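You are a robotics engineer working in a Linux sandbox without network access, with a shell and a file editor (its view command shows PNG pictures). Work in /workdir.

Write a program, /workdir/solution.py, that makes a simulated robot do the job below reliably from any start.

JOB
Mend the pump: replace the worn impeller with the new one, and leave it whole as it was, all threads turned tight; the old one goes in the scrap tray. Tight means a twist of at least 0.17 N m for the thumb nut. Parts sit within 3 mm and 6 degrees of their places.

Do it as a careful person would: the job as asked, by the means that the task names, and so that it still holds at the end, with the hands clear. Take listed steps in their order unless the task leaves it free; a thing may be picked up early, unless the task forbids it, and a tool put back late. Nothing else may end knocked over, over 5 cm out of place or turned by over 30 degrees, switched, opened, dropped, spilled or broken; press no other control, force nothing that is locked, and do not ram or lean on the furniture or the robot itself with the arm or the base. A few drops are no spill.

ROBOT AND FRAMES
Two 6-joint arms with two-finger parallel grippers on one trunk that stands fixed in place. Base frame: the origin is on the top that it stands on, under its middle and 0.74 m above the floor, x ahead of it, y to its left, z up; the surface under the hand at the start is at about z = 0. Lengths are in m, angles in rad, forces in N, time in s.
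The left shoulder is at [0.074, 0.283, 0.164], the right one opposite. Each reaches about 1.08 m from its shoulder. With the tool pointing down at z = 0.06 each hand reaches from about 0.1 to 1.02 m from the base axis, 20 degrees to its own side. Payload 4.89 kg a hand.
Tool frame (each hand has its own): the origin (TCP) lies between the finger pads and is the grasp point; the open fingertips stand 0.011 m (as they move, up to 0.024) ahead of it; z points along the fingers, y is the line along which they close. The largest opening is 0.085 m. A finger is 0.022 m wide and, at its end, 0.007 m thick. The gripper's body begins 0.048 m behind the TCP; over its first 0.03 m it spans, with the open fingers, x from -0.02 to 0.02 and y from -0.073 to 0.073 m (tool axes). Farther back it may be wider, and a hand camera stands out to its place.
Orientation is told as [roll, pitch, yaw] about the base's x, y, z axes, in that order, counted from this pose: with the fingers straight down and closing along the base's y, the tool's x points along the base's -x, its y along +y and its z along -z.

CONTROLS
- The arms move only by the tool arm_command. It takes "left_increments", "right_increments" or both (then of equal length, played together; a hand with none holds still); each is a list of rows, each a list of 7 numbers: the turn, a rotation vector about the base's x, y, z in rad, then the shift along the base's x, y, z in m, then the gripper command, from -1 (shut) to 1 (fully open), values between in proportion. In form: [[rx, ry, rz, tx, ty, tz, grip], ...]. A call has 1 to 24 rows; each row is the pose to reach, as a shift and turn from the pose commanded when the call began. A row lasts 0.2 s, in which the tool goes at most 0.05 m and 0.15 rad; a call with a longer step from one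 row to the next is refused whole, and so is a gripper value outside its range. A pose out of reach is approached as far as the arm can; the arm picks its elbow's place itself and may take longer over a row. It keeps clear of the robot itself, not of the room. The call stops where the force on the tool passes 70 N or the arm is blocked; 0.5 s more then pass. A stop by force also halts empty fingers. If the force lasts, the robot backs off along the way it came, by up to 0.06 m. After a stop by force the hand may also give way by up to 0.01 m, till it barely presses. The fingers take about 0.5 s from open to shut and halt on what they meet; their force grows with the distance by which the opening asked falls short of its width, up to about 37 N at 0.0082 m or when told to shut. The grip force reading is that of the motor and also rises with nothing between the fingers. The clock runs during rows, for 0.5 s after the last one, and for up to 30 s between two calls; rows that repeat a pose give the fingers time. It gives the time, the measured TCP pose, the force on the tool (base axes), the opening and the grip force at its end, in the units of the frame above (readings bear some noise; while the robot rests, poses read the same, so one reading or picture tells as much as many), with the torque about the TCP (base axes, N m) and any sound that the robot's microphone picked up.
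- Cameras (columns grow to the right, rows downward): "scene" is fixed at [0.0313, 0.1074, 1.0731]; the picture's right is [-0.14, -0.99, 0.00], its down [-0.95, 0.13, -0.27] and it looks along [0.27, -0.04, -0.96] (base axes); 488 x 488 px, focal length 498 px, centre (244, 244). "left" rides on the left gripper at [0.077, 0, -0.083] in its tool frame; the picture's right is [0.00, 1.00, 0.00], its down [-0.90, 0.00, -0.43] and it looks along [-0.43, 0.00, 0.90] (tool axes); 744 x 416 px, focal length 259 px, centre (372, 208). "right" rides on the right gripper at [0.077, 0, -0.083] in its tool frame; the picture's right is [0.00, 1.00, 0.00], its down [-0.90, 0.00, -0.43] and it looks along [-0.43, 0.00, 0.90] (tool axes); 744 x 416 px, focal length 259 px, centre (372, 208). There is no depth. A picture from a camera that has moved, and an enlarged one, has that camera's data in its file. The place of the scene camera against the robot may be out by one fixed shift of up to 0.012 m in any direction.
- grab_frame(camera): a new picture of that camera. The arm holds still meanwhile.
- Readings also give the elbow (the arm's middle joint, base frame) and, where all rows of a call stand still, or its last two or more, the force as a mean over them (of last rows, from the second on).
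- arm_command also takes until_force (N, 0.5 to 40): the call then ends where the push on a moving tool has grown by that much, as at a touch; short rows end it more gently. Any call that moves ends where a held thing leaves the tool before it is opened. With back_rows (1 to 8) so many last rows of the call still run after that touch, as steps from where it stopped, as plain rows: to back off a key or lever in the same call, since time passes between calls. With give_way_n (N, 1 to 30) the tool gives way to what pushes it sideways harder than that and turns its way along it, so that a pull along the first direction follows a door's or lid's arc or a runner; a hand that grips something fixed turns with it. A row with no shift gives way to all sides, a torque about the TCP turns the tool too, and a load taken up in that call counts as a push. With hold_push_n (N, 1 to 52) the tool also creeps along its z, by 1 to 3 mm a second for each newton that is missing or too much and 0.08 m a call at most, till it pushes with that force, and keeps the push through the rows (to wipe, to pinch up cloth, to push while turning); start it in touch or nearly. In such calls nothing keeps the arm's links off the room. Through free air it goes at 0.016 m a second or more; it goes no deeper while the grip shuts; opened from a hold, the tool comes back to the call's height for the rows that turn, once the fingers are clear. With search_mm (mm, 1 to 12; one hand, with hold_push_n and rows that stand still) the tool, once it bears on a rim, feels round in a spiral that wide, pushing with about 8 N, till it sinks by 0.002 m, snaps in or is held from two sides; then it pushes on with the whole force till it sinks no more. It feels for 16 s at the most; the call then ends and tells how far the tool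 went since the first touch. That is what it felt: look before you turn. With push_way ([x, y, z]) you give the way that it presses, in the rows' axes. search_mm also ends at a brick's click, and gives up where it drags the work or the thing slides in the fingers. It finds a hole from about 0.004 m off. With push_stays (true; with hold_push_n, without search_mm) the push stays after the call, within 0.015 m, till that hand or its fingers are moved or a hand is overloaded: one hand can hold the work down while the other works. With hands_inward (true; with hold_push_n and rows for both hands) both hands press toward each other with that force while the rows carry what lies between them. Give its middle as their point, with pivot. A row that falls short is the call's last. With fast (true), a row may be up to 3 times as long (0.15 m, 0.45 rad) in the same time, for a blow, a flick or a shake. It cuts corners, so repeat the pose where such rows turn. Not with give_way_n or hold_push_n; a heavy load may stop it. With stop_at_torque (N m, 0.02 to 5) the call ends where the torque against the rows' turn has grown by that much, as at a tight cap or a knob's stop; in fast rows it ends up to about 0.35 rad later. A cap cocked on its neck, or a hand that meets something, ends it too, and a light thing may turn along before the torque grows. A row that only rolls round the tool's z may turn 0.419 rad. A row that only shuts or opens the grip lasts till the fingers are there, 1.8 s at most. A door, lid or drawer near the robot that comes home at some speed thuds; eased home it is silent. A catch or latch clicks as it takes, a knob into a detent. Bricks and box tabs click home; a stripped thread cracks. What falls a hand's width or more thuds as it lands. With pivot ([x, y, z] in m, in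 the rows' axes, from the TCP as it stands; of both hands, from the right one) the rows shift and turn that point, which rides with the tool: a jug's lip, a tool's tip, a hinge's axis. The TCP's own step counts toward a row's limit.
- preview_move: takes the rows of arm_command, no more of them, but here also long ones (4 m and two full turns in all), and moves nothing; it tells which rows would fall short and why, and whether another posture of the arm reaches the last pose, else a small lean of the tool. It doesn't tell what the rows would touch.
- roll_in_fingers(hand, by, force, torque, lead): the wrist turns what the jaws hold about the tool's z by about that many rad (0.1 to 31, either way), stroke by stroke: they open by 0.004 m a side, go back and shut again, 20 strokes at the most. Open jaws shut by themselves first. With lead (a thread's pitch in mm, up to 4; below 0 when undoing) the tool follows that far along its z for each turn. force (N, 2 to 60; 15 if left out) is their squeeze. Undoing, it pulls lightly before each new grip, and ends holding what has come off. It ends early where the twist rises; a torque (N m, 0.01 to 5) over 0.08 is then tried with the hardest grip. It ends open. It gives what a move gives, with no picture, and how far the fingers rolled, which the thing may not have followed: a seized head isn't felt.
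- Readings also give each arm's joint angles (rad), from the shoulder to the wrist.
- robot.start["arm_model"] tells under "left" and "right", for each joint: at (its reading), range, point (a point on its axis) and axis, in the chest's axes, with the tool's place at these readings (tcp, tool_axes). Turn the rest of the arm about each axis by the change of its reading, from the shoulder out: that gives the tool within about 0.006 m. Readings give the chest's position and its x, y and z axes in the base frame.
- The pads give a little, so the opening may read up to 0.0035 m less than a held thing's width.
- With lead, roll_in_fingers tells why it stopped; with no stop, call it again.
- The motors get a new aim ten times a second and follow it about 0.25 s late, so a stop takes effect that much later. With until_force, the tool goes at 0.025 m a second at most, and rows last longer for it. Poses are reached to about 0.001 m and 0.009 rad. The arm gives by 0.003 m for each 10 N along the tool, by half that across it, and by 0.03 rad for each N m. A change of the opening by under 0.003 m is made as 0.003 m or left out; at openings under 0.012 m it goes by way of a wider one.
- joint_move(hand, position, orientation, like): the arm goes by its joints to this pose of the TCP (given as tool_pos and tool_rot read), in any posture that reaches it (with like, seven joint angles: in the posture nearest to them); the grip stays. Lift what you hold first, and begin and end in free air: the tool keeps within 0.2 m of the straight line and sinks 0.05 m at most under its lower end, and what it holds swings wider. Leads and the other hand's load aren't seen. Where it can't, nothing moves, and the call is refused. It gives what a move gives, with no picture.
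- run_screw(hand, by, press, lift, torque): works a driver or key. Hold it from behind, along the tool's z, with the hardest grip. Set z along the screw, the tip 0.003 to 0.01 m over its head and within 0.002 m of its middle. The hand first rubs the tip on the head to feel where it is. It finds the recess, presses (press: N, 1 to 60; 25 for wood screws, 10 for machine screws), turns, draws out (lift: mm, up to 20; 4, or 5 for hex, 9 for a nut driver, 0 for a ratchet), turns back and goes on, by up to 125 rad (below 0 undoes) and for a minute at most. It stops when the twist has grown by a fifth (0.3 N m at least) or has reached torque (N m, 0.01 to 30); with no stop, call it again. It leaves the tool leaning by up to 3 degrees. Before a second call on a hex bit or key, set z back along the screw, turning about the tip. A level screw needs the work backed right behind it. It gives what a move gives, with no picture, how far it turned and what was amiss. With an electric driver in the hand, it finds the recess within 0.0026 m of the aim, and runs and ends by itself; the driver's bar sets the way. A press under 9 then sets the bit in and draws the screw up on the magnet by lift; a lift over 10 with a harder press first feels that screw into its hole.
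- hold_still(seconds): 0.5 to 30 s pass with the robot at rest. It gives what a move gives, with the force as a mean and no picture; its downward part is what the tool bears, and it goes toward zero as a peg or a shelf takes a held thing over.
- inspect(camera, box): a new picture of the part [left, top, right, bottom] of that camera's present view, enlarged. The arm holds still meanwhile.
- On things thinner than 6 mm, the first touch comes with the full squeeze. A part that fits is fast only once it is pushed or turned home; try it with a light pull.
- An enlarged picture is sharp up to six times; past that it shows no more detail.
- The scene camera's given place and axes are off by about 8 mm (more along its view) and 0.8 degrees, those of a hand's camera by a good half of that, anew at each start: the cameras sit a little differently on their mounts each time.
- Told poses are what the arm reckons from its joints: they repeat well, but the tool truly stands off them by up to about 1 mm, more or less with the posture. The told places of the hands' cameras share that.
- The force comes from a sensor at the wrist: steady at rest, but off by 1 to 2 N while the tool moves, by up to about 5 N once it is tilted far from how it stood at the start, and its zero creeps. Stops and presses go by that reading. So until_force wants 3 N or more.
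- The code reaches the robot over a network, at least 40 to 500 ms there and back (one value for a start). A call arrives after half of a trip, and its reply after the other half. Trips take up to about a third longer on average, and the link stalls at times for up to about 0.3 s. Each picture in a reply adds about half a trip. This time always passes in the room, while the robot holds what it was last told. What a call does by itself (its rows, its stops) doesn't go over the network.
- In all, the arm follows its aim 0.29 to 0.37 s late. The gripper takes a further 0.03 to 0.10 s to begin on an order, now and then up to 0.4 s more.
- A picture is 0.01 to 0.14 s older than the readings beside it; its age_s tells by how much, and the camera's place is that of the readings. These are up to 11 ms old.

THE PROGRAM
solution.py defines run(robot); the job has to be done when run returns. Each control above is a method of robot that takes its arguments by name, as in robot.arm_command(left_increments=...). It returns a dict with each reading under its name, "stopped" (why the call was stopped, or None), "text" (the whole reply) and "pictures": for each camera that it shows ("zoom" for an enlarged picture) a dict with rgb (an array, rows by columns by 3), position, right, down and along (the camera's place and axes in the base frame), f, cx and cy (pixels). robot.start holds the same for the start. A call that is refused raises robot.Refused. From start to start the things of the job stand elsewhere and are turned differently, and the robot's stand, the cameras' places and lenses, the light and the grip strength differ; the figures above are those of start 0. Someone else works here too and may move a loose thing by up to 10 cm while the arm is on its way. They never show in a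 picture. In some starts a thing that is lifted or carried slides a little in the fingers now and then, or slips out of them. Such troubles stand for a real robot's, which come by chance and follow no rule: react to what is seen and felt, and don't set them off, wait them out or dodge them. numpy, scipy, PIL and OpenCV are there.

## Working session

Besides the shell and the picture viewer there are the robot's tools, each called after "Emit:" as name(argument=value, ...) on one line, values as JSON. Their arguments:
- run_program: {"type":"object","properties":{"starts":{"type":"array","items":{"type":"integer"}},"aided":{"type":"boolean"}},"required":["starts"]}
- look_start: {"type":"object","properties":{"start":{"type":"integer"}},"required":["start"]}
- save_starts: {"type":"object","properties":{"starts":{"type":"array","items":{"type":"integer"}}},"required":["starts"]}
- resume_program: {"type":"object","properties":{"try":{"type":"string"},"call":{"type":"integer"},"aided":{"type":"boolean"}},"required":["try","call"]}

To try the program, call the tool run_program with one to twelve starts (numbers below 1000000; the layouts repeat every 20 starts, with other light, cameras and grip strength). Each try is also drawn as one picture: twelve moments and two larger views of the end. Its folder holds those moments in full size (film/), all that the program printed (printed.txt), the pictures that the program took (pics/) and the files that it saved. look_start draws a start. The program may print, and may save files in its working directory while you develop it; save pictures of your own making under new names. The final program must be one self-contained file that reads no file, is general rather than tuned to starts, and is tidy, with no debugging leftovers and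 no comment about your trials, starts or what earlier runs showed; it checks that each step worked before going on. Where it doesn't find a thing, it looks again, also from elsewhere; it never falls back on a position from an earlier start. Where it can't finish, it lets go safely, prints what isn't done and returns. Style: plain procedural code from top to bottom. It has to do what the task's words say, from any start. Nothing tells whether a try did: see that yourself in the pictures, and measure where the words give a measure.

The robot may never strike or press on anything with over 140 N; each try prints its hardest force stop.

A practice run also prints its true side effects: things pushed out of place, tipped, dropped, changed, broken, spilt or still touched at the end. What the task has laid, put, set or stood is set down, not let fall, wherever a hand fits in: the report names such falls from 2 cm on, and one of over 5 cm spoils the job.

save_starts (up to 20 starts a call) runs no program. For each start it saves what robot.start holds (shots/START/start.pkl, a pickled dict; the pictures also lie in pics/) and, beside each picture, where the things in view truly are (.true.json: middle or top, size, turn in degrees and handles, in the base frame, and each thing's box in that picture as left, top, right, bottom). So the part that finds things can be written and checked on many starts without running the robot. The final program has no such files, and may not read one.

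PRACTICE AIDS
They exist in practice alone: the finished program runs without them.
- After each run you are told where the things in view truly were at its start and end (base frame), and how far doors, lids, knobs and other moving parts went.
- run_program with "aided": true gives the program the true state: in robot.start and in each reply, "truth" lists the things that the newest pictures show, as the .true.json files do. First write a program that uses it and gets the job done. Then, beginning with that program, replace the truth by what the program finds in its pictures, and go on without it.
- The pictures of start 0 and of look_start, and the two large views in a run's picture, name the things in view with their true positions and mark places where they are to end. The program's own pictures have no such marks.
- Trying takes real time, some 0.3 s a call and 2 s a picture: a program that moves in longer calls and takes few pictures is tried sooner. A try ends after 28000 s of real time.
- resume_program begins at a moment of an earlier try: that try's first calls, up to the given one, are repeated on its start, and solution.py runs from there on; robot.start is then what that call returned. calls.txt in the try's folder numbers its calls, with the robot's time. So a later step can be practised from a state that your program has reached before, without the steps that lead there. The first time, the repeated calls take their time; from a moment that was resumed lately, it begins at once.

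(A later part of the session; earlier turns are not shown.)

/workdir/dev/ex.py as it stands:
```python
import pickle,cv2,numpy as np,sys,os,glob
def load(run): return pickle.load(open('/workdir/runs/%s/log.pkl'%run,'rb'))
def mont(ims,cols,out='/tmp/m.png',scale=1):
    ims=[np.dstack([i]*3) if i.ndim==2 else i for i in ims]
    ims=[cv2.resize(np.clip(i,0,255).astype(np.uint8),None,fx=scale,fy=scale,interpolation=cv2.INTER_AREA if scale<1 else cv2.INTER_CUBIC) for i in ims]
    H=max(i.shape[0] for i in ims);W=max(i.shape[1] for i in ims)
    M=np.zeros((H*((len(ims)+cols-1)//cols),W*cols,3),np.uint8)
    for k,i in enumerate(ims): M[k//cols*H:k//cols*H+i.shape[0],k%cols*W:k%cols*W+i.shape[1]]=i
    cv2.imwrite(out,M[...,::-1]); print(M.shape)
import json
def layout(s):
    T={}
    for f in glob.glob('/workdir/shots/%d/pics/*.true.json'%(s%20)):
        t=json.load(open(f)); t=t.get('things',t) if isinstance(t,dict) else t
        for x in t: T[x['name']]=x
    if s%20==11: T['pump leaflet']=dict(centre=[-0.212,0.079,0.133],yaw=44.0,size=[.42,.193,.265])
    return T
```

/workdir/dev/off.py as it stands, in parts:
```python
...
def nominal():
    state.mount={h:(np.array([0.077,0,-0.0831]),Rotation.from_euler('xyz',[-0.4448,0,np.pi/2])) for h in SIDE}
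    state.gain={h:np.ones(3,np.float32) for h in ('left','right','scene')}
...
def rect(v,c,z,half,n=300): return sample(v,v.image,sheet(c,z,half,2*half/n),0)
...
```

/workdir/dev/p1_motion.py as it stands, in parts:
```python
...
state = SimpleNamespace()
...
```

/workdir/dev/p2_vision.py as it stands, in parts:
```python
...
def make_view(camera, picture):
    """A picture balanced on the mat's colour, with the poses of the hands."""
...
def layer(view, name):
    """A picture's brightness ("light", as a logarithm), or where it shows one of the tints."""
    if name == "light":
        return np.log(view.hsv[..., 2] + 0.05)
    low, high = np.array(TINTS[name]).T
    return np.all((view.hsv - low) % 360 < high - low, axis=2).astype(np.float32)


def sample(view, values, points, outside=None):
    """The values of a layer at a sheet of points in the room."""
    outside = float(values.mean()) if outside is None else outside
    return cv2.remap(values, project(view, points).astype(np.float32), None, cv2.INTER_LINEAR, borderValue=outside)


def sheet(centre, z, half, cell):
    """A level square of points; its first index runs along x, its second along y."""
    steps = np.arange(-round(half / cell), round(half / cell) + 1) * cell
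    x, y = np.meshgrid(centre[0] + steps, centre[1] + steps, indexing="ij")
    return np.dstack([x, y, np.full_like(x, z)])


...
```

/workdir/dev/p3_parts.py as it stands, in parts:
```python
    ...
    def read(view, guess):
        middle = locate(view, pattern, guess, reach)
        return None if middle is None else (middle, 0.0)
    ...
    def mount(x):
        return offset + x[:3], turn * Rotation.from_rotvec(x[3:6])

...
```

```bash
cd /workdir/runs; grep -v "TRUE" 019_start3/printed.txt | cut -c1-200 | head -90; grep -v TRUE 019_start1/printed.txt | cut -c1-250 | head -30
```

```text
   0    0.0 ===== find the things
  29   40.5 ===== take off the strainer
  33   47.1 locate STRAINER_RIM 0.7913 [ 0.5806 -0.1052  0.185 ]
  48   59.4 locate STRAINER_RIM 0.7825 [ 0.5788 -0.1056  0.185 ]
  48   59.4 locate STRAINER_RIM 0.778 [ 0.5758 -0.107   0.185 ]
  48   59.4 locate STRAINER_RIM 0.792 [ 0.5782 -0.11    0.185 ]
  48   59.4 locate STRAINER_RIM 0.748 [ 0.5818 -0.108   0.185 ]
  48   59.4 mount right 4 0.211 1.054 [-1.1279  0.4348 -1.963  -2.7235  2.2138 -0.243 ]
  48   59.4 spout 0.624 -100
  48   59.4 pump [ 0.5787 -0.1075] -190
  49   59.4 plan -0.01677 left ([ 0.5787 -0.1075  0.214 ] -1.745 [0. 0. 0.]) ([ 0.5677 -0.1698  0.1104] 1.396 [ 0.4924 -0.0868  0.    ])
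  54   71.5 preview left hand would fall short: row 12, 13, 14, 15, 16, 17, 18 (row 12: joint 6 at its end (1 is at the shoulder); short by 0.021 m and 0.838 rad; another posture of the arm 
  57   76.8 locate STRAINER_RIM 0.7852 [ 0.5763 -0.1061  0.185 ]
  72   91.8 locate STRAINER_RIM 0.7632 [ 0.5805 -0.1067  0.185 ]
  72   91.8 locate STRAINER_RIM 0.7617 [ 0.5771 -0.1057  0.185 ]
  72   91.8 locate STRAINER_RIM 0.7621 [ 0.5763 -0.1079  0.185 ]
  72   91.8 locate STRAINER_RIM 0.7752 [ 0.5791 -0.1093  0.185 ]
  72   91.8 mount left 4 0.1688 0.6647 [-0.776   0.3198 -1.5209 -2.7892  0.5074  3.6174]
  72   91.8 spout 0.6501 -100.5
  72   91.8 pump [ 0.5783 -0.1075] -190.5
  75  100.6 plan -0.0168 left ([ 0.5783 -0.1075  0.214 ] -1.754 [0. 0. 0.]) ([ 0.5667 -0.1696  0.1104] 1.388 [ 0.4916 -0.0911  0.    ])
  78  105.8 locate STRAINER_RIM 0.7629 [ 0.5787 -0.1065  0.185 ]
  89  127.2 pinch 0.0002786 [ 0.5666 -0.1694  0.1104]
  92  131.6 pull 0.2148 -1.1 None
  93  132.6 pull 0.2147 -3.2 None
  94  133.7 pull 0.2148 -6.8 None
  95  134.8 pull 0.2147 -13.1 None
  96  135.8 pull 0.2149 -19.9 None
  97  135.8 HEARD pop
  97  136.9 pull 0.2176 -3.7 pop
 110  156.6 locate STRAINER_RIM 0.7601 [ 0.5777 -0.1071  0.185 ]
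 125  169.4 locate STRAINER_RIM 0.7454 [ 0.5779 -0.1075  0.185 ]
 125  169.4 locate STRAINER_RIM 0.7433 [ 0.5767 -0.1075  0.185 ]
 125  169.4 locate STRAINER_RIM 0.7568 [ 0.5767 -0.1073  0.185 ]
 125  169.4 locate STRAINER_RIM 0.7575 [ 0.5777 -0.1077  0.185 ]
 125  169.4 mount left 4 0.3128 0.6692 [-1.218   0.4896  2.8861 -2.7298 -1.9083  3.028 ]
 125  169.4 spout 0.6165 -101
 125  169.4 pump [ 0.5772 -0.1075] -191
 128  178.8 plan -0.01683 left ([ 0.5772 -0.1075  0.214 ] -1.763 [0. 0. 0.]) ([ 0.5652 -0.1696  0.1104] 1.379 [ 0.4908 -0.0954  0.    ])
 131  183.9 locate STRAINER_RIM 0.7719 [ 0.5778 -0.1083  0.185 ]
 142  204.9 pinch 0.0005616 [ 0.5657 -0.1695  0.1102]
 145  208.7 pull 0.215 0.3 None
 146  209.7 pull 0.2169 -0.1 None
 147  210.8 pull 0.2182 0.2 None
 148  211.8 pull 0.22 -0.3 None
 149  212.9 pull 0.2215 -0.7 None
 150  213.9 pull 0.2232 -0.5 None
 151  215.0 pull 0.2243 -0.9 None
 152  216.0 pull 0.226 -0.7 None
 153  217.1 pull 0.2275 -0.5 None
 154  218.1 pull 0.2287 -0.6 None
 155  219.2 pull 0.2302 -1 None
 156  220.2 pull 0.2317 -0.6 None
 157  221.3 pull 0.2337 -0.4 None
 158  222.3 pull 0.2344 -0.6 None
 159  223.4 pull 0.2363 -0.8 None
 160  224.4 pull 0.2378 -0.8 None
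 161  225.5 pull 0.2392 -0.7 None
 162  226.6 pull 0.2409 -0.4 None
 163  227.6 pull 0.2422 -0.5 None
 164  228.7 pull 0.2441 -0.6 None
 165  229.7 pull 0.245 -0.6 None
 166  230.8 pull 0.247 -0.8 None
 167  231.8 pull 0.2481 -0.5 None
 168  232.9 pull 0.2499 -0.6 None
 169  233.9 pull 0.2512 -0.5 None
 170  235.0 pull 0.2528 -0.5 None
 171  236.0 pull 0.2543 -0.9 None
 172  237.1 pull 0.2557 -0.9 None
 184  255.3 locate STRAINER_RIM 0.7681 [ 0.5764 -0.1083  0.185 ]
 199  267.8 locate STRAINER_RIM 0.7668 [ 0.577  -0.1083  0.185 ]
 199  267.8 locate STRAINER_RIM 0.7539 [ 0.5774 -0.1091  0.185 ]
 199  267.8 locate STRAINER_RIM 0.7596 [ 0.5786 -0.1077  0.185 ]
 199  267.8 locate STRAINER_RIM 0.7709 [ 0.5776 -0.1071  0.185 ]
 199  267.8 mount left 4 0.1433 0.6784 [ 0.3521  0.0024  0.1042  2.621  -0.0606 -1.7365]
 199  267.8 spout 0.6675 -101.5
 199  267.8 pump [ 0.5777 -0.108 ] -191.5
 202  277.1 plan -0.01685 left ([ 0.5777 -0.108   0.214 ] -1.772 [0. 0. 0.]) ([ 0.5651 -0.17    0.1104] 1.37 [ 0.49   -0.0997  0.    ])
 205  282.3 locate STRAINER_RIM 0.7704 [ 0.5779 -0.108   0.185 ]
 216  303.5 pinch 0.0004437 [ 0.5654 -0.1697  0.1102]
 219  307.7 pull 0.2149 -0.2 None
 220  308.7 pull 0.2168 -0.5 None
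 221  309.8 pull 0.218 -0.4 None
 222  310.9 pull 0.2194 -0.7 None
 223  311.9 pull 0.221 -0.6 None
 224  313.0 pull 0.2224 -0.7 None
 225  314.0 pull 0.2237 -0.4 None
 226  315.1 pull 0.2253 -0.8 None
 227  316.2 pull 0.2272 -0.7 None
 228  317.2 pull 0.2285 -0.6 None
   0    0.0 ===== find the things
  29   38.8 ===== take off the strainer
  31   41.8 preview left hand would fall short: row 11, 12, 13, 14, 15, 16, 17, 18 (row 11: joint 6 at its end (1 is at the shoulder); short by 0.025 m and 1.204 rad; another posture of the 
  34   45.9 locate STRAINER_RIM 0.7924 [0.216  0.0024 0.185 ]
  49   60.0 locate STRAINER_RIM 0.8132 [ 0.2134 -0.0034  0.185 ]
  49   60.0 locate STRAINER_RIM 0.8185 [ 0.2168 -0.0006  0.185 ]
  49   60.0 locate STRAINER_RIM 0.7996 [0.2142 0.0024 0.185 ]
  49   60.0 locate STRAINER_RIM 0.7788 [ 0.211  -0.0002  0.185 ]
  49   60.0 mount left 4 0.06412 0.2117 [ 0.33   -1.5841 -0.2525 -1.4588 -7.5629 -1.9268]
  49   60.0 spout 0.6478 -7.5
  49   60.0 pump [ 0.2139 -0.0005] -97.5
  52   67.7 preview right hand would fall short: row 6, 7, 8, 9, 10, 11, 12, 13, 14, 15, 16, 17, 18, 19, 20, 21, 22, 23, 24 (row 6: joint 6 at its end (1 is at the shoulder); short by 0.016 
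  53   67.7 preview left hand would fall short: row 5, 6, 7, 8, 9, 10, 11, 12, 13, 14, 15, 16, 17, 18, 19, 20, 21, 22, 23, 24 (row 5: joint 6 at its end (1 is at the shoulder); short by 0.02
  54   67.7 preview right hand would fall short: row 6, 7, 8, 9, 10, 11, 12, 13, 14, 15, 16, 17, 18, 19, 20, 21, 22, 23, 24 (row 6: joint 6 at its end (1 is at the shoulder); short by 0.012 
  55   67.7 preview left hand would fall short: row 6, 7, 8, 9, 10, 11, 12, 13, 14, 15, 16, 17, 18, 19, 20, 21, 22, 23, 24 (row 6: joint 6 at its end (1 is at the shoulder); short by 0.019 m
  56   67.7 preview right hand would fall short: row 6, 7, 8, 9, 10, 11, 12, 13, 14, 15, 16, 17, 18, 19, 20, 21, 22, 23, 24 (row 6: joint 6 at its end (1 is at the shoulder); short by 0.013 
  57   67.7 preview right hand would fall short: row 6, 7, 8, 9, 10, 11, 12, 13, 14, 15, 16, 17, 18, 19, 20, 21, 22, 23, 24 (row 6: joint 6 at its end (1 is at the shoulder); short by 0.021 
  58   67.7 preview left hand would fall short: row 5, 6, 7, 8, 9, 10, 11, 12, 13, 14, 15, 16, 17, 18, 19, 20, 21, 22, 23, 24 (row 5: joint 6 at its end (1 is at the shoulder); short by 0.01
  59   67.7 preview left hand would fall short: row 5, 6, 7, 8, 9, 10, 11, 12, 13, 14, 15, 16, 17, 18, 19, 20, 21, 22, 23, 24 (row 5: joint 6 at its end (1 is at the shoulder); short by 0.01
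  60   67.7 preview right hand would fall short: row 5, 6, 7, 8, 9, 10, 11, 15, 16, 17, 18, 19, 20, 21, 22, 23, 24 (row 5: joint 6 at its end (1 is at the shoulder); short by 0.014 m and 0.9
  61   67.7 preview right hand would fall short: row 6, 7, 8, 9, 10, 11, 12, 13, 14, 15, 16, 17, 18, 19, 20, 21, 22, 23, 24 (row 6: joint 6 at its end (1 is at the shoulder); short by 0.01 m
Traceback (most recent call last):
  File "solution.py", line 1299, in run
    step(*things)
    ~~~~^^^^^^^^^
  File "solution.py", line 991, in remove_strainer
    looker, (hand, pull, pinch) = hand, plan_pull(strainer)
                                        ~~~~~~~~~^^^^^^^^^^
  File "solution.py", line 957, in plan_pull
    raise Trouble("the pump cannot be held down")
```

```bash
cd /workdir/runs; grep -v "locate NUT_FACE" 019_start0/printed.txt | cut -c1-170 | sed -n 1,330p
```

```text
   0    0.0 ===== find the things
   7   15.4       TRUE roof cooler pump (0.213 0.062 0.083) -113 0
   7   15.4       TRUE new impeller (0.296 0.264 0.021) -8 0
   7   15.4       TRUE pump cover (0.207 0.064 0.159) -113 0
   7   15.4       TRUE thumb nut (0.221 0.098 0.167) -113 0
   7   15.4       TRUE thumb nut (0.194 0.031 0.167) -113 0
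   7   15.4       TRUE pump strainer (0.207 0.064 0.167) -113 0
   7   15.4       TRUE scrap (0.257 -0.187 0.004) -104 None
  29   48.4 ===== take off the strainer
  33   57.4 locate STRAINER_RIM 0.7297 [0.204 0.065 0.185]
  36   60.8       TRUE scrap tray (0.257 -0.187 0.011) -104 0
  36   60.8       TRUE teapot crown (0.1 -0.19 0.018) -84 0
  36   60.8       TRUE spares board (0.263 0.379 0.01) -78 0
  36   60.8       TRUE pump leaflet (0.577 0.187 0.133) -91 0
  48   73.6 locate STRAINER_RIM 0.7125 [0.205  0.0636 0.185 ]
  48   73.6 locate STRAINER_RIM 0.7282 [0.2084 0.061  0.185 ]
  48   73.6 locate STRAINER_RIM 0.703 [0.2082 0.0646 0.185 ]
  48   73.6 locate STRAINER_RIM 0.6988 [0.207  0.0654 0.185 ]
  48   73.6 mount right 4 0.6109 1.423 [-0.9832 -1.0926  1.1729  3.0185 16.9546 -2.2793]
  48   73.6 spout 0.6523 -21.5
  48   73.6 pump [0.2071 0.0637] -111.5
  49   73.6 plan -0.01473 left ([0.2071 0.0637 0.214 ] -0.3752 [0. 0. 0.]) ([0.2659 0.0405 0.1104] 2.766 [ 0.1833  0.4652 -0.    ])
  54   88.3 preview left hand would fall short: row 11, 12, 13, 14, 15, 16, 17, 18 (row 11: joint 6 at its end (1 is at the shoulder); short by 0.021 m and 1.204 rad; ano
  57   93.1 locate STRAINER_RIM 0.7467 [0.2019 0.0645 0.185 ]
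  72  112.3 locate STRAINER_RIM 0.7301 [0.2103 0.0677 0.185 ]
  72  112.3 locate STRAINER_RIM 0.7378 [0.2051 0.0667 0.185 ]
  72  112.3 locate STRAINER_RIM 0.7436 [0.2059 0.0601 0.185 ]
  72  112.3 locate STRAINER_RIM 0.721 [0.2107 0.0619 0.185 ]
  72  112.3 mount left 4 0.268 1.264 [-1.3912  2.0046 -1.1223 -0.9604  7.756  -3.5121]
  72  112.3 spout 0.566 -23
  72  112.3 pump [0.2081 0.0643] -113
  75  121.2 preview right hand would fall short: row 6, 7, 8, 9, 10, 11, 12, 13, 14, 15, 16, 17, 18, 19, 20, 21, 22, 23, 24 (row 6: joint 6 at its end (1 is at the should
  76  121.2 preview right hand would fall short: row 6, 7, 8, 9, 10, 11, 12, 13, 14, 15, 16, 17, 18, 19, 20, 21, 22, 23, 24 (row 6: joint 6 at its end (1 is at the should
  77  121.2 preview right hand would fall short: row 6, 7, 8, 9, 10, 11, 12, 13, 14, 15, 16, 17, 18, 19, 20, 21, 22, 23, 24 (row 6: joint 6 at its end (1 is at the should
  78  121.2 preview right hand would fall short: row 6, 7, 8, 9, 10, 11, 12, 13, 14, 15, 16, 17, 18, 19, 20, 21, 22, 23, 24 (row 6: joint 6 at its end (1 is at the should
  79  121.2 preview right hand would fall short: row 6, 7, 8, 9, 10, 11, 12, 13, 14, 15, 16, 17, 18, 19, 20, 21, 22, 23, 24 (row 6: joint 6 at its end (1 is at the should
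  80  121.2 preview right hand would fall short: row 6, 7, 8, 9, 10, 11, 12, 13, 14, 15, 16, 17, 18, 19, 20, 21, 22, 23, 24 (row 6: joint 6 at its end (1 is at the should
  81  121.2 preview left hand would fall short: row 5, 6, 7, 8, 9, 10, 24 (row 5: joint 6 at its end (1 is at the shoulder); short by 0.015 m and 0.855 rad; no clear post
  82  121.2 preview right hand would fall short: row 6, 7, 8, 9, 10, 11, 12, 13, 14, 15, 16, 17, 18, 19, 20, 21, 22, 23, 24 (row 6: joint 6 at its end (1 is at the should
  83  121.2 plan -0.006803 left ([0.2081 0.0643 0.214 ] -0.4014 [0. 0. 0.]) ([0.2692 0.0464 0.1077] 2.554 [-0.3752  0.7459  0.    ])
  86  129.8 locate STRAINER_RIM 0.7423 [0.2075 0.0643 0.185 ]
  98  157.8 pinch 0.0005604 [0.2695 0.0459 0.1077]
 101  162.7 pull 0.2149 -1.7 None
 102  164.1 pull 0.2149 -5.5 None
 103  165.3 pull 0.2149 -10.5 None
 104  165.3 HEARD pop
 104  167.6 pull 0.2199 0 pop
 114  190.6       TRUE roof cooler pump (0.214 0.062 0.083) -112 0
 114  190.6       TRUE pump cover (0.208 0.065 0.159) -112 0
 114  190.6       TRUE thumb nut (0.222 0.098 0.167) -112 0
 114  190.6       TRUE thumb nut (0.195 0.031 0.167) -112 0
 114  190.6       TRUE pump strainer (0.462 -0.075 0.333) -112 0
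 114  190.6 locate BARE_MAT 1 [ 0.3772 -0.0428  0.    ]
 117  199.3 down strainer [ 0.3801 -0.0401  0.0836]
 119  202.6 ===== measure the pump
 124  212.7       TRUE pump strainer (0.38 -0.04 0.036) -108 0
 124  212.7       TRUE worn impeller (0.208 0.065 0.149) -112 0
 124  212.7 locate FLANGE 0.7413 [0.2073 0.0645 0.129 ]
 148  247.0 mount left 14 0.1523 0.5647 [-1.8708  0.1429  8.8441  1.1202 -2.0342  4.9023]
 148  247.0 pump [0.2083 0.0647] -111.6
 155  268.2 locate FLANGE 0.837 [0.2075 0.0651 0.129 ]
 179  302.7 mount right 16 0.1577 0.539 [-0.2367  1.6451 10.6769 -9.1547 -7.9447  9.2541]
 179  302.7 pump [0.2081 0.0645] -111.6
 179  302.7 ===== undo the first nut
 181  307.5 preview right hand would fall short: row 10, 11, 12, 13, 14, 15, 16, 17, 18 (row 10: joint 6 at its end (1 is at the shoulder); short by 0.003 m and 2.286 rad
 185  312.8 locate FLANGE 0.8156 [0.2095 0.0645 0.129 ]
 186  312.8 preview right hand would fall short: row 5, 6 (row 5: joint 6 at its end (1 is at the shoulder); short by 0.006 m and 1.309 rad; another posture of the arm re
 189  317.5 cover 0.5038 [0.208  0.0648 0.152 ] 67.6
 193  322.2 cover 0.489 [0.208  0.0639 0.152 ] 70.54
 197  327.7 cover 0.4393 [0.2076 0.0648 0.152 ] 69.48
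 197  327.7 pinpoint [0.2077 0.0645 0.153 ] [67.5968 70.54   69.4834]
 197  327.7 pump [0.2077 0.0645] -110.8
 206  338.7 pinpoint [0.1948 0.0309 0.1802] [0. 0.]
 217  362.0 spin 4.609 [0.195  0.0309 0.1912] (0.2 0.7 -6.4) 0 0.0224 
 221  366.0       TRUE roof cooler pump (0.213 0.062 0.083) -110 0
 221  366.0       TRUE pump cover (0.207 0.064 0.159) -110 0
 221  366.0       TRUE thumb nut (0.219 0.098 0.167) -110 0
 221  366.0       TRUE thumb nut (0.195 0.03 0.168) -172 0
 221  366.0       TRUE worn impeller (0.207 0.064 0.149) -110 0
 225  374.7 pinpoint [0.1944 0.0301 0.1808] [0. 0.]
 230  385.6 spin 5.199 [0.1941 0.0301 0.1953] (0.1 -0.5 -0.1) -0.02 0.0224 
 234  388.8       TRUE thumb nut (0.195 0.03 0.168) 126 0
 238  393.9       TRUE thumb nut (0.219 0.098 0.167) -110 0
 238  393.9 pinpoint [0.1943 0.0301 0.1812] [0. 0.]
 246  409.2 spin 5.201 [0.1939 0.0297 0.1956] (0.2 -0.4 0.1) -0.01 0.0227 
 250  412.5       TRUE thumb nut (0.194 0.03 0.169) 64 0
 251  412.5 preview right hand would fall short: row 6 (row 6: joint 6 at its end (1 is at the shoulder); short by 0.002 m and 2.688 rad; another posture of the arm reach
 252  412.5 preview right hand would fall short: row 4, 5, 6 (row 4: joint 6 at its end (1 is at the shoulder); short by 0.002 m and 2.688 rad; another posture of the arm
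 256  417.8 pinpoint [0.1941 0.0295 0.1822] [0. 0.]
 264  434.6 spin 5.204 [0.1938 0.0284 0.197 ] (-2.1 0 0.9) -0.02 0.0227 
 268  437.7       TRUE roof cooler pump (0.212 0.061 0.083) -109 0
 268  437.7       TRUE pump cover (0.206 0.063 0.159) -109 0
 268  437.7       TRUE thumb nut (0.218 0.097 0.167) -109 0
 268  437.7       TRUE thumb nut (0.195 0.029 0.17) 3 0
 268  437.7       TRUE worn impeller (0.206 0.063 0.149) -109 0
 269  437.7 preview right hand would fall short: row 6 (row 6: joint 6 at its end (1 is at the shoulder); short by 0.002 m and 2.688 rad; another posture of the arm reach
 270  437.7 preview right hand would fall short: row 4, 5, 6 (row 4: joint 6 at its end (1 is at the shoulder); short by 0.001 m and 2.688 rad; another posture of the arm
 274  443.1 pinpoint [0.1945 0.0289 0.1828] [0. 0.]
 282  459.8 spin 5.195 [0.1945 0.0291 0.1976] (0.1 -4.2 1.1) 0 0.0227 
 286  463.5       TRUE thumb nut (0.195 0.029 0.17) -58 0
 290  468.7       TRUE thumb nut (0.218 0.097 0.167) -109 0
 290  468.7 pinpoint [0.1944 0.029  0.1833] [0. 0.]
 295  482.1 spin 5.201 [0.1945 0.0288 0.1977] (0.2 0 0.7) -0.01 0.0227 
 299  485.3       TRUE thumb nut (0.195 0.029 0.171) -121 0
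 300  485.3 preview right hand would fall short: row 6 (row 6: joint 6 at its end (1 is at the shoulder); short by 0.002 m and 2.688 rad; another posture of the arm reach
 301  485.3 preview right hand would fall short: row 4, 5, 6 (row 4: joint 6 at its end (1 is at the shoulder); short by 0.001 m and 2.688 rad; another posture of the arm
 305  490.6 pinpoint [0.1942 0.0287 0.184 ] [0. 0.]
 313  506.9 spin 5.197 [0.1939 0.0285 0.1986] (0.4 -0.4 0.4) 0.01 0.0227 
 317  510.1       TRUE thumb nut (0.194 0.029 0.172) 177 0
 318  510.1 preview right hand would fall short: row 6 (row 6: joint 6 at its end (1 is at the shoulder); short by 0.002 m and 2.67 rad; another posture of the arm reache
 319  510.1 preview right hand would fall short: row 4, 5, 6 (row 4: joint 6 at its end (1 is at the shoulder); short by 0.001 m and 2.688 rad; another posture of the arm
 323  515.5       TRUE thumb nut (0.218 0.097 0.167) -109 0
 323  515.5 pinpoint [0.1939 0.0285 0.1846] [0. 0.]
 331  530.6 spin 0.65 [0.1935 0.0286 0.1984] (-0.1 0.5 0.2) -0.03 0.0227 
 332  531.8 try 0.2 -5.8 0.1985
 334  535.7 spin 0.65 [0.1935 0.0285 0.1985] (-0.2 0.1 0.3) 0 0.0227 
 335  537.0 try 0.3 -5.2 0.1985
 337  541.1 spin 0.65 [0.1934 0.0285 0.1985] (0.1 0 0) 0 0.0227 
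 338  542.5 try 0 -0.6 0.2017
 343  550.9       TRUE thumb nut (0.525 -0.21 0.352) -71 0
 343  550.9       TRUE worn impeller (0.205 0.063 0.149) -109 0
 343  550.9 locate BARE_MAT 1 [ 0.4372 -0.2428  0.    ]
 346  558.9 down nut [ 0.4396 -0.24    0.0401]
 348  562.1 ===== undo the second nut
 350  563.8 preview right hand would fall short: row 12, 13, 14, 15, 16, 17, 18 (row 12: joint 6 at its end (1 is at the shoulder); short by 0.009 m and 0.593 rad; anothe
 354  570.6       TRUE thumb nut (0.44 -0.24 0.013) -71 0
 354  570.6 locate FLANGE 0.891 [0.2065 0.0615 0.129 ]
 355  570.6 preview right hand would fall short: row 5, 6 (row 5: joint 6 at its end (1 is at the shoulder); short by 0.006 m and 1.309 rad; another posture of the arm re
 358  575.3       TRUE thumb nut (0.218 0.097 0.167) -109 0
 358  575.3 cover 0.6025 [0.2058 0.0624 0.152 ] 70.84
 362  579.9 cover 0.4869 [0.2055 0.0616 0.152 ] 72.39
 366  585.4 cover 0.5327 [0.2049 0.0631 0.152 ] 70.44
 366  585.4 pinpoint [0.2052 0.0622 0.1535] [70.8444 72.386  70.4449]
 366  585.4 pump [0.2052 0.0622] -108.8
 375  596.7 pinpoint [0.2173 0.0964 0.1798] [0. 0.]
 385  618.5 spin 4.603 [0.2179 0.0972 0.1909] (-0.4 0.9 -3.8) -0.01 0.0224 
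 389  622.6       TRUE roof cooler pump (0.212 0.062 0.083) -108 0
 389  622.6       TRUE pump cover (0.206 0.064 0.159) -108 0
 389  622.6       TRUE thumb nut (0.217 0.098 0.168) -170 0
 389  622.6       TRUE thumb nut (0.44 -0.24 0.013) -71 0
 389  622.6       TRUE worn impeller (0.206 0.064 0.149) -108 0
 393  631.0 pinpoint [0.2171 0.0978 0.1808] [0. 0.]
 401  646.3 spin 5.191 [0.2171 0.0975 0.195 ] (0.5 -0.1 0.4) 0 0.0224 
 405  649.5       TRUE thumb nut (0.218 0.098 0.168) 127 0
 409  654.8 pinpoint [0.2176 0.0979 0.1815] [0. 0.]
 417  671.0 spin 5.199 [0.2174 0.0978 0.196 ] (0.2 0.3 0.2) 0.04 0.0227 
 421  675.2       TRUE thumb nut (0.218 0.098 0.169) 65 0
 421  675.2       TRUE thumb nut (0.44 -0.24 0.013) -71 0
 422  675.2 preview right hand would fall short: row 6 (row 6: joint 6 at its end (1 is at the shoulder); short by 0.002 m and 2.67 rad; another posture of the arm reache
 423  675.2 preview right hand would fall short: row 4, 5, 6 (row 4: joint 6 at its end (1 is at the shoulder); short by 0.001 m and 2.688 rad; another posture of the arm
 427  680.4 pinpoint [0.2172 0.0977 0.182 ] [0. 0.]
 435  697.3 spin 5.204 [0.2166 0.0977 0.1969] (-0.9 4.7 0.3) 0 0.0227 
 439  700.9       TRUE pump cover (0.205 0.065 0.159) -108 0
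 439  700.9       TRUE thumb nut (0.217 0.098 0.17) 4 0
 443  706.6 pinpoint [0.217  0.0982 0.1828] [0. 0.]
 451  722.0 spin 5.204 [0.2171 0.0983 0.1982] (0.4 0.3 0.1) -0.01 0.0227 
 455  725.2       TRUE thumb nut (0.217 0.099 0.17) -58 0
 455  725.2       TRUE thumb nut (0.44 -0.24 0.013) -71 0
 459  730.5 pinpoint [0.2172 0.0985 0.1834] [0. 0.]
 466  744.6 spin 5.2 [0.2174 0.0984 0.1978] (-0.3 0.2 0.3) -0.02 0.0227 
 470  747.9       TRUE thumb nut (0.217 0.099 0.171) -120 0
 474  753.4 pinpoint [0.217  0.0982 0.1837] [0. 0.]
 482  768.9 spin 5.205 [0.2168 0.0981 0.1991] (-0.1 -0.4 0.4) -0.01 0.0227 
 486  772.1       TRUE thumb nut (0.217 0.099 0.172) 179 0
 486  772.1       TRUE thumb nut (0.44 -0.24 0.013) -71 0
 487  772.1 preview right hand would fall short: row 6 (row 6: joint 6 at its end (1 is at the shoulder); short by 0.002 m and 2.688 rad; another posture of the arm reach
 488  772.1 preview right hand would fall short: row 4, 5, 6 (row 4: joint 6 at its end (1 is at the shoulder); short by 0.001 m and 2.688 rad; another posture of the arm
 492  777.6 pinpoint [0.2171 0.0984 0.1846] [0. 0.]
 497  788.1 spin 0.65 [0.2172 0.0981 0.199 ] (0.6 -0.2 0.2) -0.01 0.0227 
 498  789.4 try 0.2 -8.1 0.1991
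 500  793.6 spin 0.65 [0.2173 0.0983 0.1991] (3.3 -0.4 0.5) 0 0.0227 
 501  794.9 try 0.5 -7.6 0.1992
 503  798.7 spin 0.65 [0.2173 0.0985 0.1991] (-0.1 -0.3 0) 0.04 0.0227 
 504  800.0 try 0 -0.1 0.2019
 509  807.8       TRUE roof cooler pump (0.212 0.063 0.083) -108 0
 509  807.8       TRUE thumb nut (0.483 0.193 0.353) -70 0
 509  807.8 locate BARE_MAT 1 [0.3972 0.1572 0.    ]
 512  815.8 down nut [0.4001 0.1603 0.0402]
 514  819.0 ===== lift off the cover
 519  826.1       TRUE thumb nut (0.4 0.161 0.013) -70 0
 519  826.1       TRUE thumb nut (0.44 -0.24 0.013) -71 0
 519  826.1 locate FLANGE 0.9377 [0.207  0.0656 0.129 ]
 522  829.4 cover 0.6651 [0.2062 0.0642 0.152 ] 71.58
 526  834.9 cover 0.572 [0.2057 0.0625 0.152 ] 71.91
 526  834.9 pinpoint [0.2059 0.0634 0.1536] [71.5849 71.9145]
 526  834.9 pump [0.2059 0.0634] -108.3
 537  857.8 grip cover [0.2062 0.0634 0.1809] 0.028
 542  866.5       TRUE pump cover (0.589 -0.095 0.359) -103 0
 542  866.5 locate BARE_MAT 1 [ 0.5572 -0.1828  0.    ]
 545  874.5 down cover [ 0.5605 -0.1801  0.0304]
 547  877.7 ===== put the worn impeller in the scrap tray
 550  884.2 preview left hand would fall short: row 16, 17, 18 (row 16: the arm would meet the other arm; short by 0.022 m and 0.0 rad; no clear posture reaches the last 
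 555  892.0       TRUE pump cover (0.561 -0.18 0.009) -103 0
 555  892.0 locate FLANGE 0.9642 [0.2057 0.064  0.129 ]
 558  895.2 locate GASKET 0.4436 [0.2059 0.0644 0.15  ]
 558  895.2 studs 71 86.62
 559  895.2 preview left hand would fall short: row 6 (row 6: joint 6 at its end (1 is at the shoulder); short by 0.002 m and 1.134 rad; another posture of the arm reache
 563  900.1 locate GASKET 0.4255 [0.2063 0.064  0.15  ]
 563  900.1 studs 74.75 26.96
 564  900.1 preview left hand would fall short: row 6 (row 6: joint 6 at its end (1 is at the shoulder); short by 0.001 m and 0.576 rad; another posture of the arm reache
 564  900.1 pinpoint [0.2061 0.0643 0.1503] [71.   74.75]
 564  900.1 pump [0.2061 0.0643] -107.1
 575  920.3 grip worn impeller [0.206  0.0641 0.1768] 0.0141
 577  923.2 preview left hand would fall short: row 11, 12, 13, 14, 15, 16, 17, 18 (row 11: the arm would meet the other arm; short by 0.021 m and 0.035 rad; no clear pos
 581  929.8       TRUE worn impeller (0.336 -0.217 0.352) -22 0
 581  929.8 locate TRAY 0.6669 [ 0.2586 -0.1844  0.008 ]
 584  940.7 down worn impeller [ 0.2593 -0.1842  0.0434]
 586  944.0 ===== fit the new impeller
 587  944.0 preview left hand would fall short: row 11, 12, 13, 14, 15, 16, 17, 18 (row 11: joint 6 at its end (1 is at the shoulder); short by 0.025 m and 1.937 rad; ano
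 593  953.4       TRUE worn impeller (0.259 -0.184 0.016) -143 0
 593  953.4 locate IMPELLER_DISC 0.8315 [0.2966 0.2672 0.033 ]
 596  957.2 locate HUB_FACE 1.373 [0.2964 0.2652 0.033 ]
 600  962.8 locate HUB_FACE 1.346 [0.2966 0.2636 0.033 ]
 600  962.8 pinpoint [0.2965 0.2644 0.0315] [0. 0.]
 603  965.2 locate IMPELLER_DISC 1 [0.2967 0.265  0.0115]
 607  970.4 locate IMPELLER_DISC 0.959 [0.2967 0.2644 0.0115]
 607  970.4 pinpoint [0.2967 0.2647 0.0122] [0. 0.]
 607  970.4 tilt [0.2965 0.2644 0.0315] [0.2967 0.2647 0.0122] [-0.0099 -0.0149]
 618  988.2 grip new impeller [0.2962 0.264  0.0475] 0.0136
 623  997.1       TRUE new impeller (0.292 0.038 0.354) 64 0
 623  997.1 locate FLANGE 0.9646 [0.2059 0.0639 0.129 ]
 626 1000.5       TRUE new impeller (0.275 0.044 0.213) 64 0
 626 1000.5 locate GASKET 0.5733 [0.2063 0.0641 0.15  ]
 626 1000.5 studs 71 1055
 627 1000.5 preview left hand would fall short: row 6 (row 6: joint 6 at its end (1 is at the shoulder); short by 0.004 m and 0.716 rad; another posture of the arm reache
 630 1005.9       TRUE new impeller (0.227 0.132 0.214) 154 0
 630 1005.9 locate GASKET 0.578 [0.2063 0.0641 0.15  ]
 630 1005.9 studs 70.75 1691
 634 1014.6       TRUE new impeller (0.185 -0.004 0.213) -27 0
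 634 1014.6 locate GASKET 0.6324 [0.2063 0.0647 0.15  ]
 634 1014.6 studs 73 1241
 634 1014.6 pinpoint [0.2063 0.0643 0.1509] [71.   70.75 73.  ]
 634 1014.6 pump [0.2063 0.0643] -108.4
 640 1027.5 lower new impeller [0. 0.] [0.2062 0.0643 0.1747] (-0.6 -0.9 0.5)
 642 1030.8 ===== put the cover back
 650 1048.5       TRUE new impeller (0.207 0.064 0.149) -118 0
 650 1048.5 locate COVER_PLATE 0.8991 [ 0.5593 -0.1817  0.002 ]
 653 1052.3 cover 0.2763 [ 0.5557 -0.1851  0.002 ] 80.42
 657 1057.8 cover 0.2364 [ 0.5542 -0.1762  0.002 ] 57.24
 658 1057.8 preview right hand would fall short: row 5, 6 (row 5: joint 6 at its end (1 is at the shoulder); short by 0.002 m and 1.379 rad; another posture of the arm re
 662 1062.9 cover 0.3272 [ 0.5665 -0.1793  0.002 ] 84.59
 662 1062.9 pinpoint [ 0.5605 -0.1817  0.0027] [80.4178 84.5925]
 673 1083.8 grip cover [ 0.561  -0.1826  0.0305] 0.028
 678 1093.7       TRUE pump cover (0.295 0.035 0.359) 156 0
 678 1093.7 locate FLANGE 0.9623 [0.2073 0.0641 0.129 ]
 681 1097.1       TRUE pump cover (0.278 0.041 0.208) 156 0
 681 1097.1 locate GASKET 0.5909 [0.2061 0.0639 0.15  ]
 681 1097.1 studs 72 277.8
 682 1097.1 preview right hand would fall short: row 6 (row 6: joint 6 at its end (1 is at the shoulder); short by 0.008 m and 1.536 rad; another posture of the arm reach
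 685 1102.6       TRUE pump cover (0.231 0.135 0.209) -114 1
 685 1102.6 locate GASKET 0.6065 [0.2061 0.0641 0.15  ]
 685 1102.6 studs 71.5 234.7
 688 1109.7       TRUE pump cover (0.192 -0.009 0.208) 72 0
 688 1109.7 locate GASKET 0.6152 [0.2057 0.0641 0.15  ]
 688 1109.7 studs 72.75 263.4
 688 1109.7 pinpoint [0.206  0.0641 0.1574] [72.   71.5  72.75]
 692 1116.3       TRUE pump cover (0.295 0.035 0.358) 156 0
 692 1116.3 locate FLANGE 0.96 [0.2067 0.0633 0.129 ]
 695 1119.7       TRUE pump cover (0.277 0.04 0.208) 156 1
 695 1119.7 locate GASKET 0.5984 [0.2053 0.0641 0.15  ]
 695 1119.7 studs 72.75 232.6
 699 1128.1       TRUE pump cover (0.137 0.087 0.209) -24 0
 699 1128.1 locate GASKET 0.5815 [0.2057 0.0641 0.15  ]
 699 1128.1 studs 71.5 476.3
 699 1128.1 pinpoint [0.2054 0.0642 0.1417] [72.75 71.5 ]
 700 1128.1 preview right hand would fall short: row 12, 13, 14, 15, 16, 17, 18 (row 12: joint 6 at its end (1 is at the shoulder); short by 0.01 m and 2.042 rad; another
 704 1134.6       TRUE pump cover (0.188 0.154 0.359) -87 0
 704 1134.6 locate FLANGE 0.9649 [0.2067 0.0643 0.129 ]
 707 1140.6       TRUE pump cover (0.278 0.041 0.208) 152 0
 707 1140.6 locate GASKET 0.6205 [0.2063 0.0645 0.15  ]
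 707 1140.6 studs 72 239.4
 708 1140.6 preview right hand would fall short: row 6 (row 6: joint 6 at its end (1 is at the shoulder); short by 0.008 m and 1.553 rad; another posture of the arm reach
 711 1146.0       TRUE pump cover (0.23 0.135 0.208) -118 0
 711 1146.0 locate GASKET 0.5727 [0.2059 0.0643 0.15  ]
 711 1146.0 studs 71.5 268.6
 714 1153.1       TRUE pump cover (0.191 -0.008 0.209) 68 0
 714 1153.1 locate GASKET 0.5858 [0.2057 0.0639 0.15  ]
 714 1153.1 studs 73.75 252.2
 714 1153.1 pinpoint [0.2059 0.0643 0.1563] [72.   71.5  73.75]
Traceback (most recent call last):
  File "solution.py", line 1299, in run
    step(*things)
    ~~~~^^^^^^^^^
  File "solution.py", line 1236, in fit_loose_part
    measure_pump(hand, read_chamber, GASKET_Z, 0.2 + part.hold,
    ~~~~~~~~~~~~^^^^^^^^^^^^^^^^^^^^^^^^^^^^^^^^^^^^^^^^^^^^^^^
  File "solution.py", line 713, in measure_pump
    raise Trouble("the pump could not be measured")
<run_path>.Trouble: the pump could not be measured
Stopped: the pump could not be measured. Not done: put the cover back; tighten the second nut; tighten the first nut; snap the strainer on; clear the hands.
END 714 1153.1
```

```bash
cd /workdir/dev; cat >> off.py <<'E'

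def pics(run,*where):
    D=pickle.load(open('/workdir/runs/%s/log.pkl'%run,'rb'))['pics']
    return [dict(d,run=run) for d in D if all(any(w==x for x in d['where']) for w in where)]
def vw(d):
    f='/workdir/runs/%s/pics/%03d_%s'%(d['run'],d['call'],'zoom' if d['zoom'] else d['camera'])
    p=json.load(open(f+'.json')); p['rgb']=cv2.imread(f+'.png')[...,::-1].copy()
    if not hasattr(state,'mount'): nominal()
    state.reply=d['read']; state.mount[d['camera']]=d['mount']; state.gain[d['camera']]=d['gain']
    v=make_view(d['camera'],p); v.image=p['rgb']*state.gain[d['camera']]; v.raw=p['rgb']; return v
def tr(d,name): return [x for x in d['truth'] or [] if x['name']==name]
E
cat > t13.py <<'E'
from off import *
P=[d for d in pics('019_start0','pinpoint') if d['call'] in (189,193,358,522,526,653,657,662,558,563,626,634,681,714)]
print(json.load(open('/workdir/runs/019_start0/pics/189_zoom.json')))
ims=[]
for d in P:
    v=vw(d); c=d['call']
    g={653:(.561,-.18,.002),657:(.561,-.18,.002),662:(.561,-.18,.002)}.get(c,(.2065,.064,.152))
    print(c,v.raw.shape,round(v.focal))
    ims.append(rect(v,g,g[2],0.06,360))
    if c in (189,522,653,657,662): ims.append(sample(v,layer(v,'black'),sheet(g,g[2],.06,.12/360),0)*255)
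mont(ims,5)
E
python3 t13.py
```

```text
Traceback (most recent call last):
  File "/workdir/dev/t13.py", line 3, in <module>
    print(json.load(open('/workdir/runs/019_start0/pics/189_zoom.json')))
                    ~~~~^^^^^^^^^^^^^^^^^^^^^^^^^^^^^^^^^^^^^^^^^^^^^^^
FileNotFoundError: [Errno 2] No such file or directory: '/workdir/runs/019_start0/pics/189_zoom.json'
```

View /tmp/m.png

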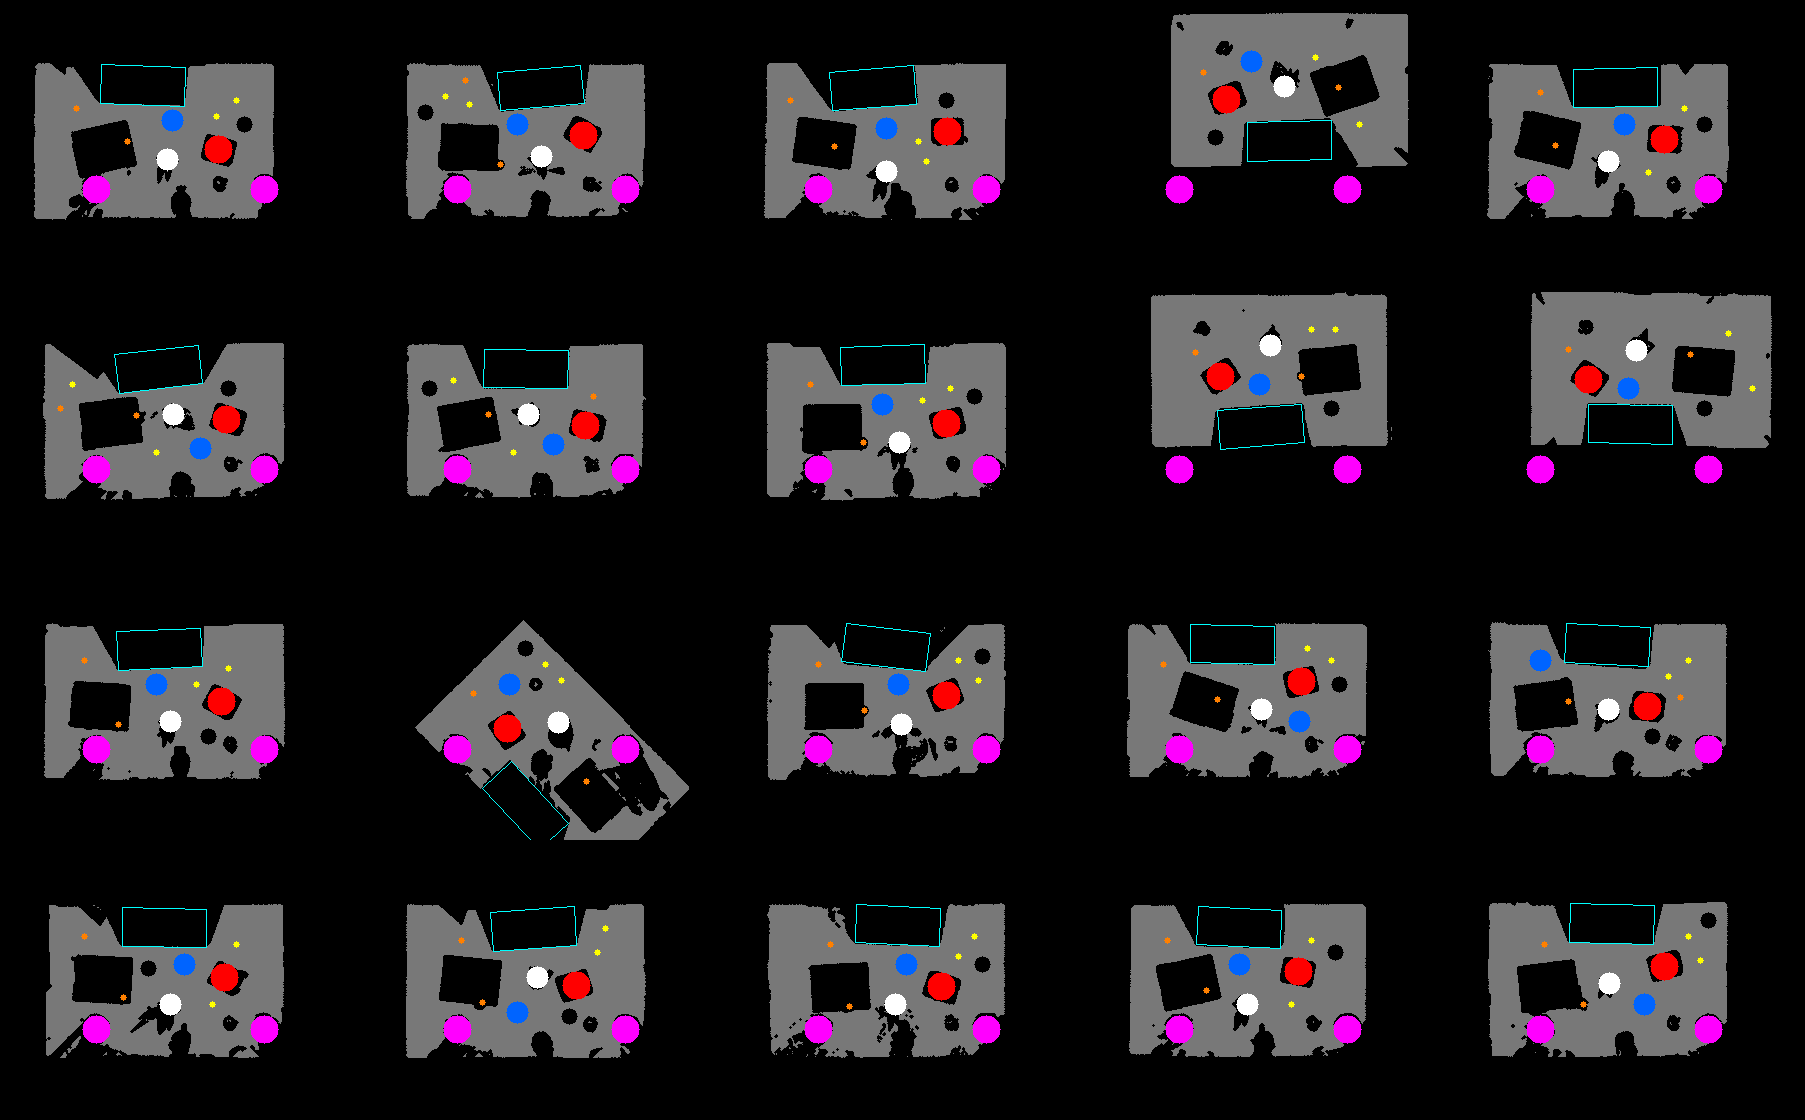

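```bash
cd /workdir/runs/019_start0; ls pics | grep png | tr '\n' ' '; sed -n 1,12p calls.txt; wc -l calls.txt; grep -c preview calls.txt; cat pics/$(ls pics | grep zoom.json | head -1); cd ../../dev; python3 -c "
from off import *
print([d['call'] for d in pics('019_start0')])"
```

```text
000_left.png 000_right.png 000_scene.png 009_left.png 013_left.png 018_left.png 023_right.png 028_right.png 033_right.png 036_scene.png 041_zoom.png 044_right.png 049_right.png 054_right.png 058_right.png 070_zoom.png 074_left.png 078_left.png 083_left.png 088_left.png 104_zoom.png 139_left.png 151_zoom.png 154_left.png 157_left.png 161_left.png 164_left.png 167_left.png 171_left.png 174_left.png 177_left.png 186_zoom.png 189_right.png 192_right.png 195_right.png 199_right.png 202_right.png 205_right.png 208_right.png 212_right.png 218_zoom.png 222_zoom.png 227_zoom.png 231_zoom.png 236_zoom.png 241_zoom.png 257_zoom.png 262_zoom.png 271_zoom.png 275_zoom.png 288_zoom.png 295_zoom.png 307_zoom.png 314_zoom.png 327_zoom.png 331_zoom.png 340_zoom.png 347_zoom.png 359_zoom.png 366_zoom.png 387_right.png 398_zoom.png 403_zoom.png 407_zoom.png 411_zoom.png 416_zoom.png 420_zoom.png 435_zoom.png 439_zoom.png 452_zoom.png 456_zoom.png 469_zoom.png 475_zoom.png 487_zoom.png 491_zoom.png 504_zoom.png 508_zoom.png 520_zoom.png 524_zoom.png 536_zoom.png 542_zoom.png 560_right.png 570_zoom.png 573_zoom.png 578_zoom.png 594_right.png 608_zoom.png 611_zoom.png 616_zoom.png 635_zoom.png 647_zoom.png 650_zoom.png 654_zoom.png 657_zoom.png 661_zoom.png 678_zoom.png 681_zoom.png 685_zoom.png 689_zoom.png 706_zoom.png 709_zoom.png 713_zoom.png 718_zoom.png 735_zoom.png 738_zoom.png 742_zoom.png 745_zoom.png 749_zoom.png 752_zoom.png 756_zoom.png 761_zoom.png 765_zoom.png 769_zoom.png 772_zoom.png 1 1.8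 s arm_command
2 3.7 s arm_command
3 6.0 s arm_command
4 9.2 s arm_command
5 9.7 s preview_move
6 15.4 s arm_command
7 15.9 s grab_frame
8 16.6 s preview_move
9 18.9 s arm_command
10 20.2 s arm_command
11 20.7 s grab_frame
12 21.3 s preview_move
714 calls.txt
150
{"position": [0.1947, 0.1359, 0.4632], "right": [0.9786, 0.2055, -0.004], "down": [0.1874, -0.8843, 0.4277], "along": [0.0844, -0.4193, -0.9039], "f": 521.3, "cx": 348.9, "cy": 337.6, "age_s": 0.033}[7, 11, 15, 19, 23, 27, 29, 33, 36, 40, 44, 48, 57, 60, 64, 68, 72, 86, 114, 124, 127, 130, 133, 136, 139, 142, 145, 148, 155, 158, 161, 164, 167, 170, 173, 176, 179, 185, 189, 193, 197, 202, 206, 221, 225, 234, 238, 250, 256, 268, 274, 286, 290, 299, 305, 317, 323, 343, 354, 358, 362, 366, 371, 375, 389, 393, 405, 409, 421, 427, 439, 443, 455, 459, 470, 474, 486, 492, 509, 519, 522, 526, 542, 555, 558, 563, 581, 593, 596, 600, 603, 607, 623, 626, 630, 634, 650, 653, 657, 662, 678, 681, 685, 688, 692, 695, 699, 704, 707, 711, 714]
```

```bash
cd /workdir/dev; python3 - <<'E'
s=open('off.py').read()
s=s.replace("""    return [dict(d,run=run) for d in D if""","""    F=[f[:-4] for f in sorted(glob.glob('/workdir/runs/%s/pics/*.png'%run),key=lambda f:int(os.path.basename(f).split('_')[0])) if not os.path.basename(f).startswith('000')]
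    F=F[len(F)-len(D):] if len(F)>=len(D) else F
    return [dict(d,run=run,file=f) for d,f in zip(D,F) if""")
s=s.replace("f='/workdir/runs/%s/pics/%03d_%s'%(d['run'],d['call'],'zoom' if d['zoom'] else d['camera'])","f=d['file']")
open('off.py','w').write(s)
E
sed -i '/189_zoom/d' t13.py; python3 t13.py
```

```text
189 (416, 744, 3) 446
193 (416, 744, 3) 444
358 (416, 744, 3) 446
522 (416, 744, 3) 448
526 (416, 744, 3) 484
558 (416, 744, 3) 465
563 (416, 744, 3) 465
626 (416, 744, 3) 519
634 (416, 744, 3) 516
653 (416, 744, 3) 430
657 (416, 744, 3) 430
662 (416, 744, 3) 432
681 (416, 744, 3) 493
714 (416, 744, 3) 511
(1444, 1805, 3)
```

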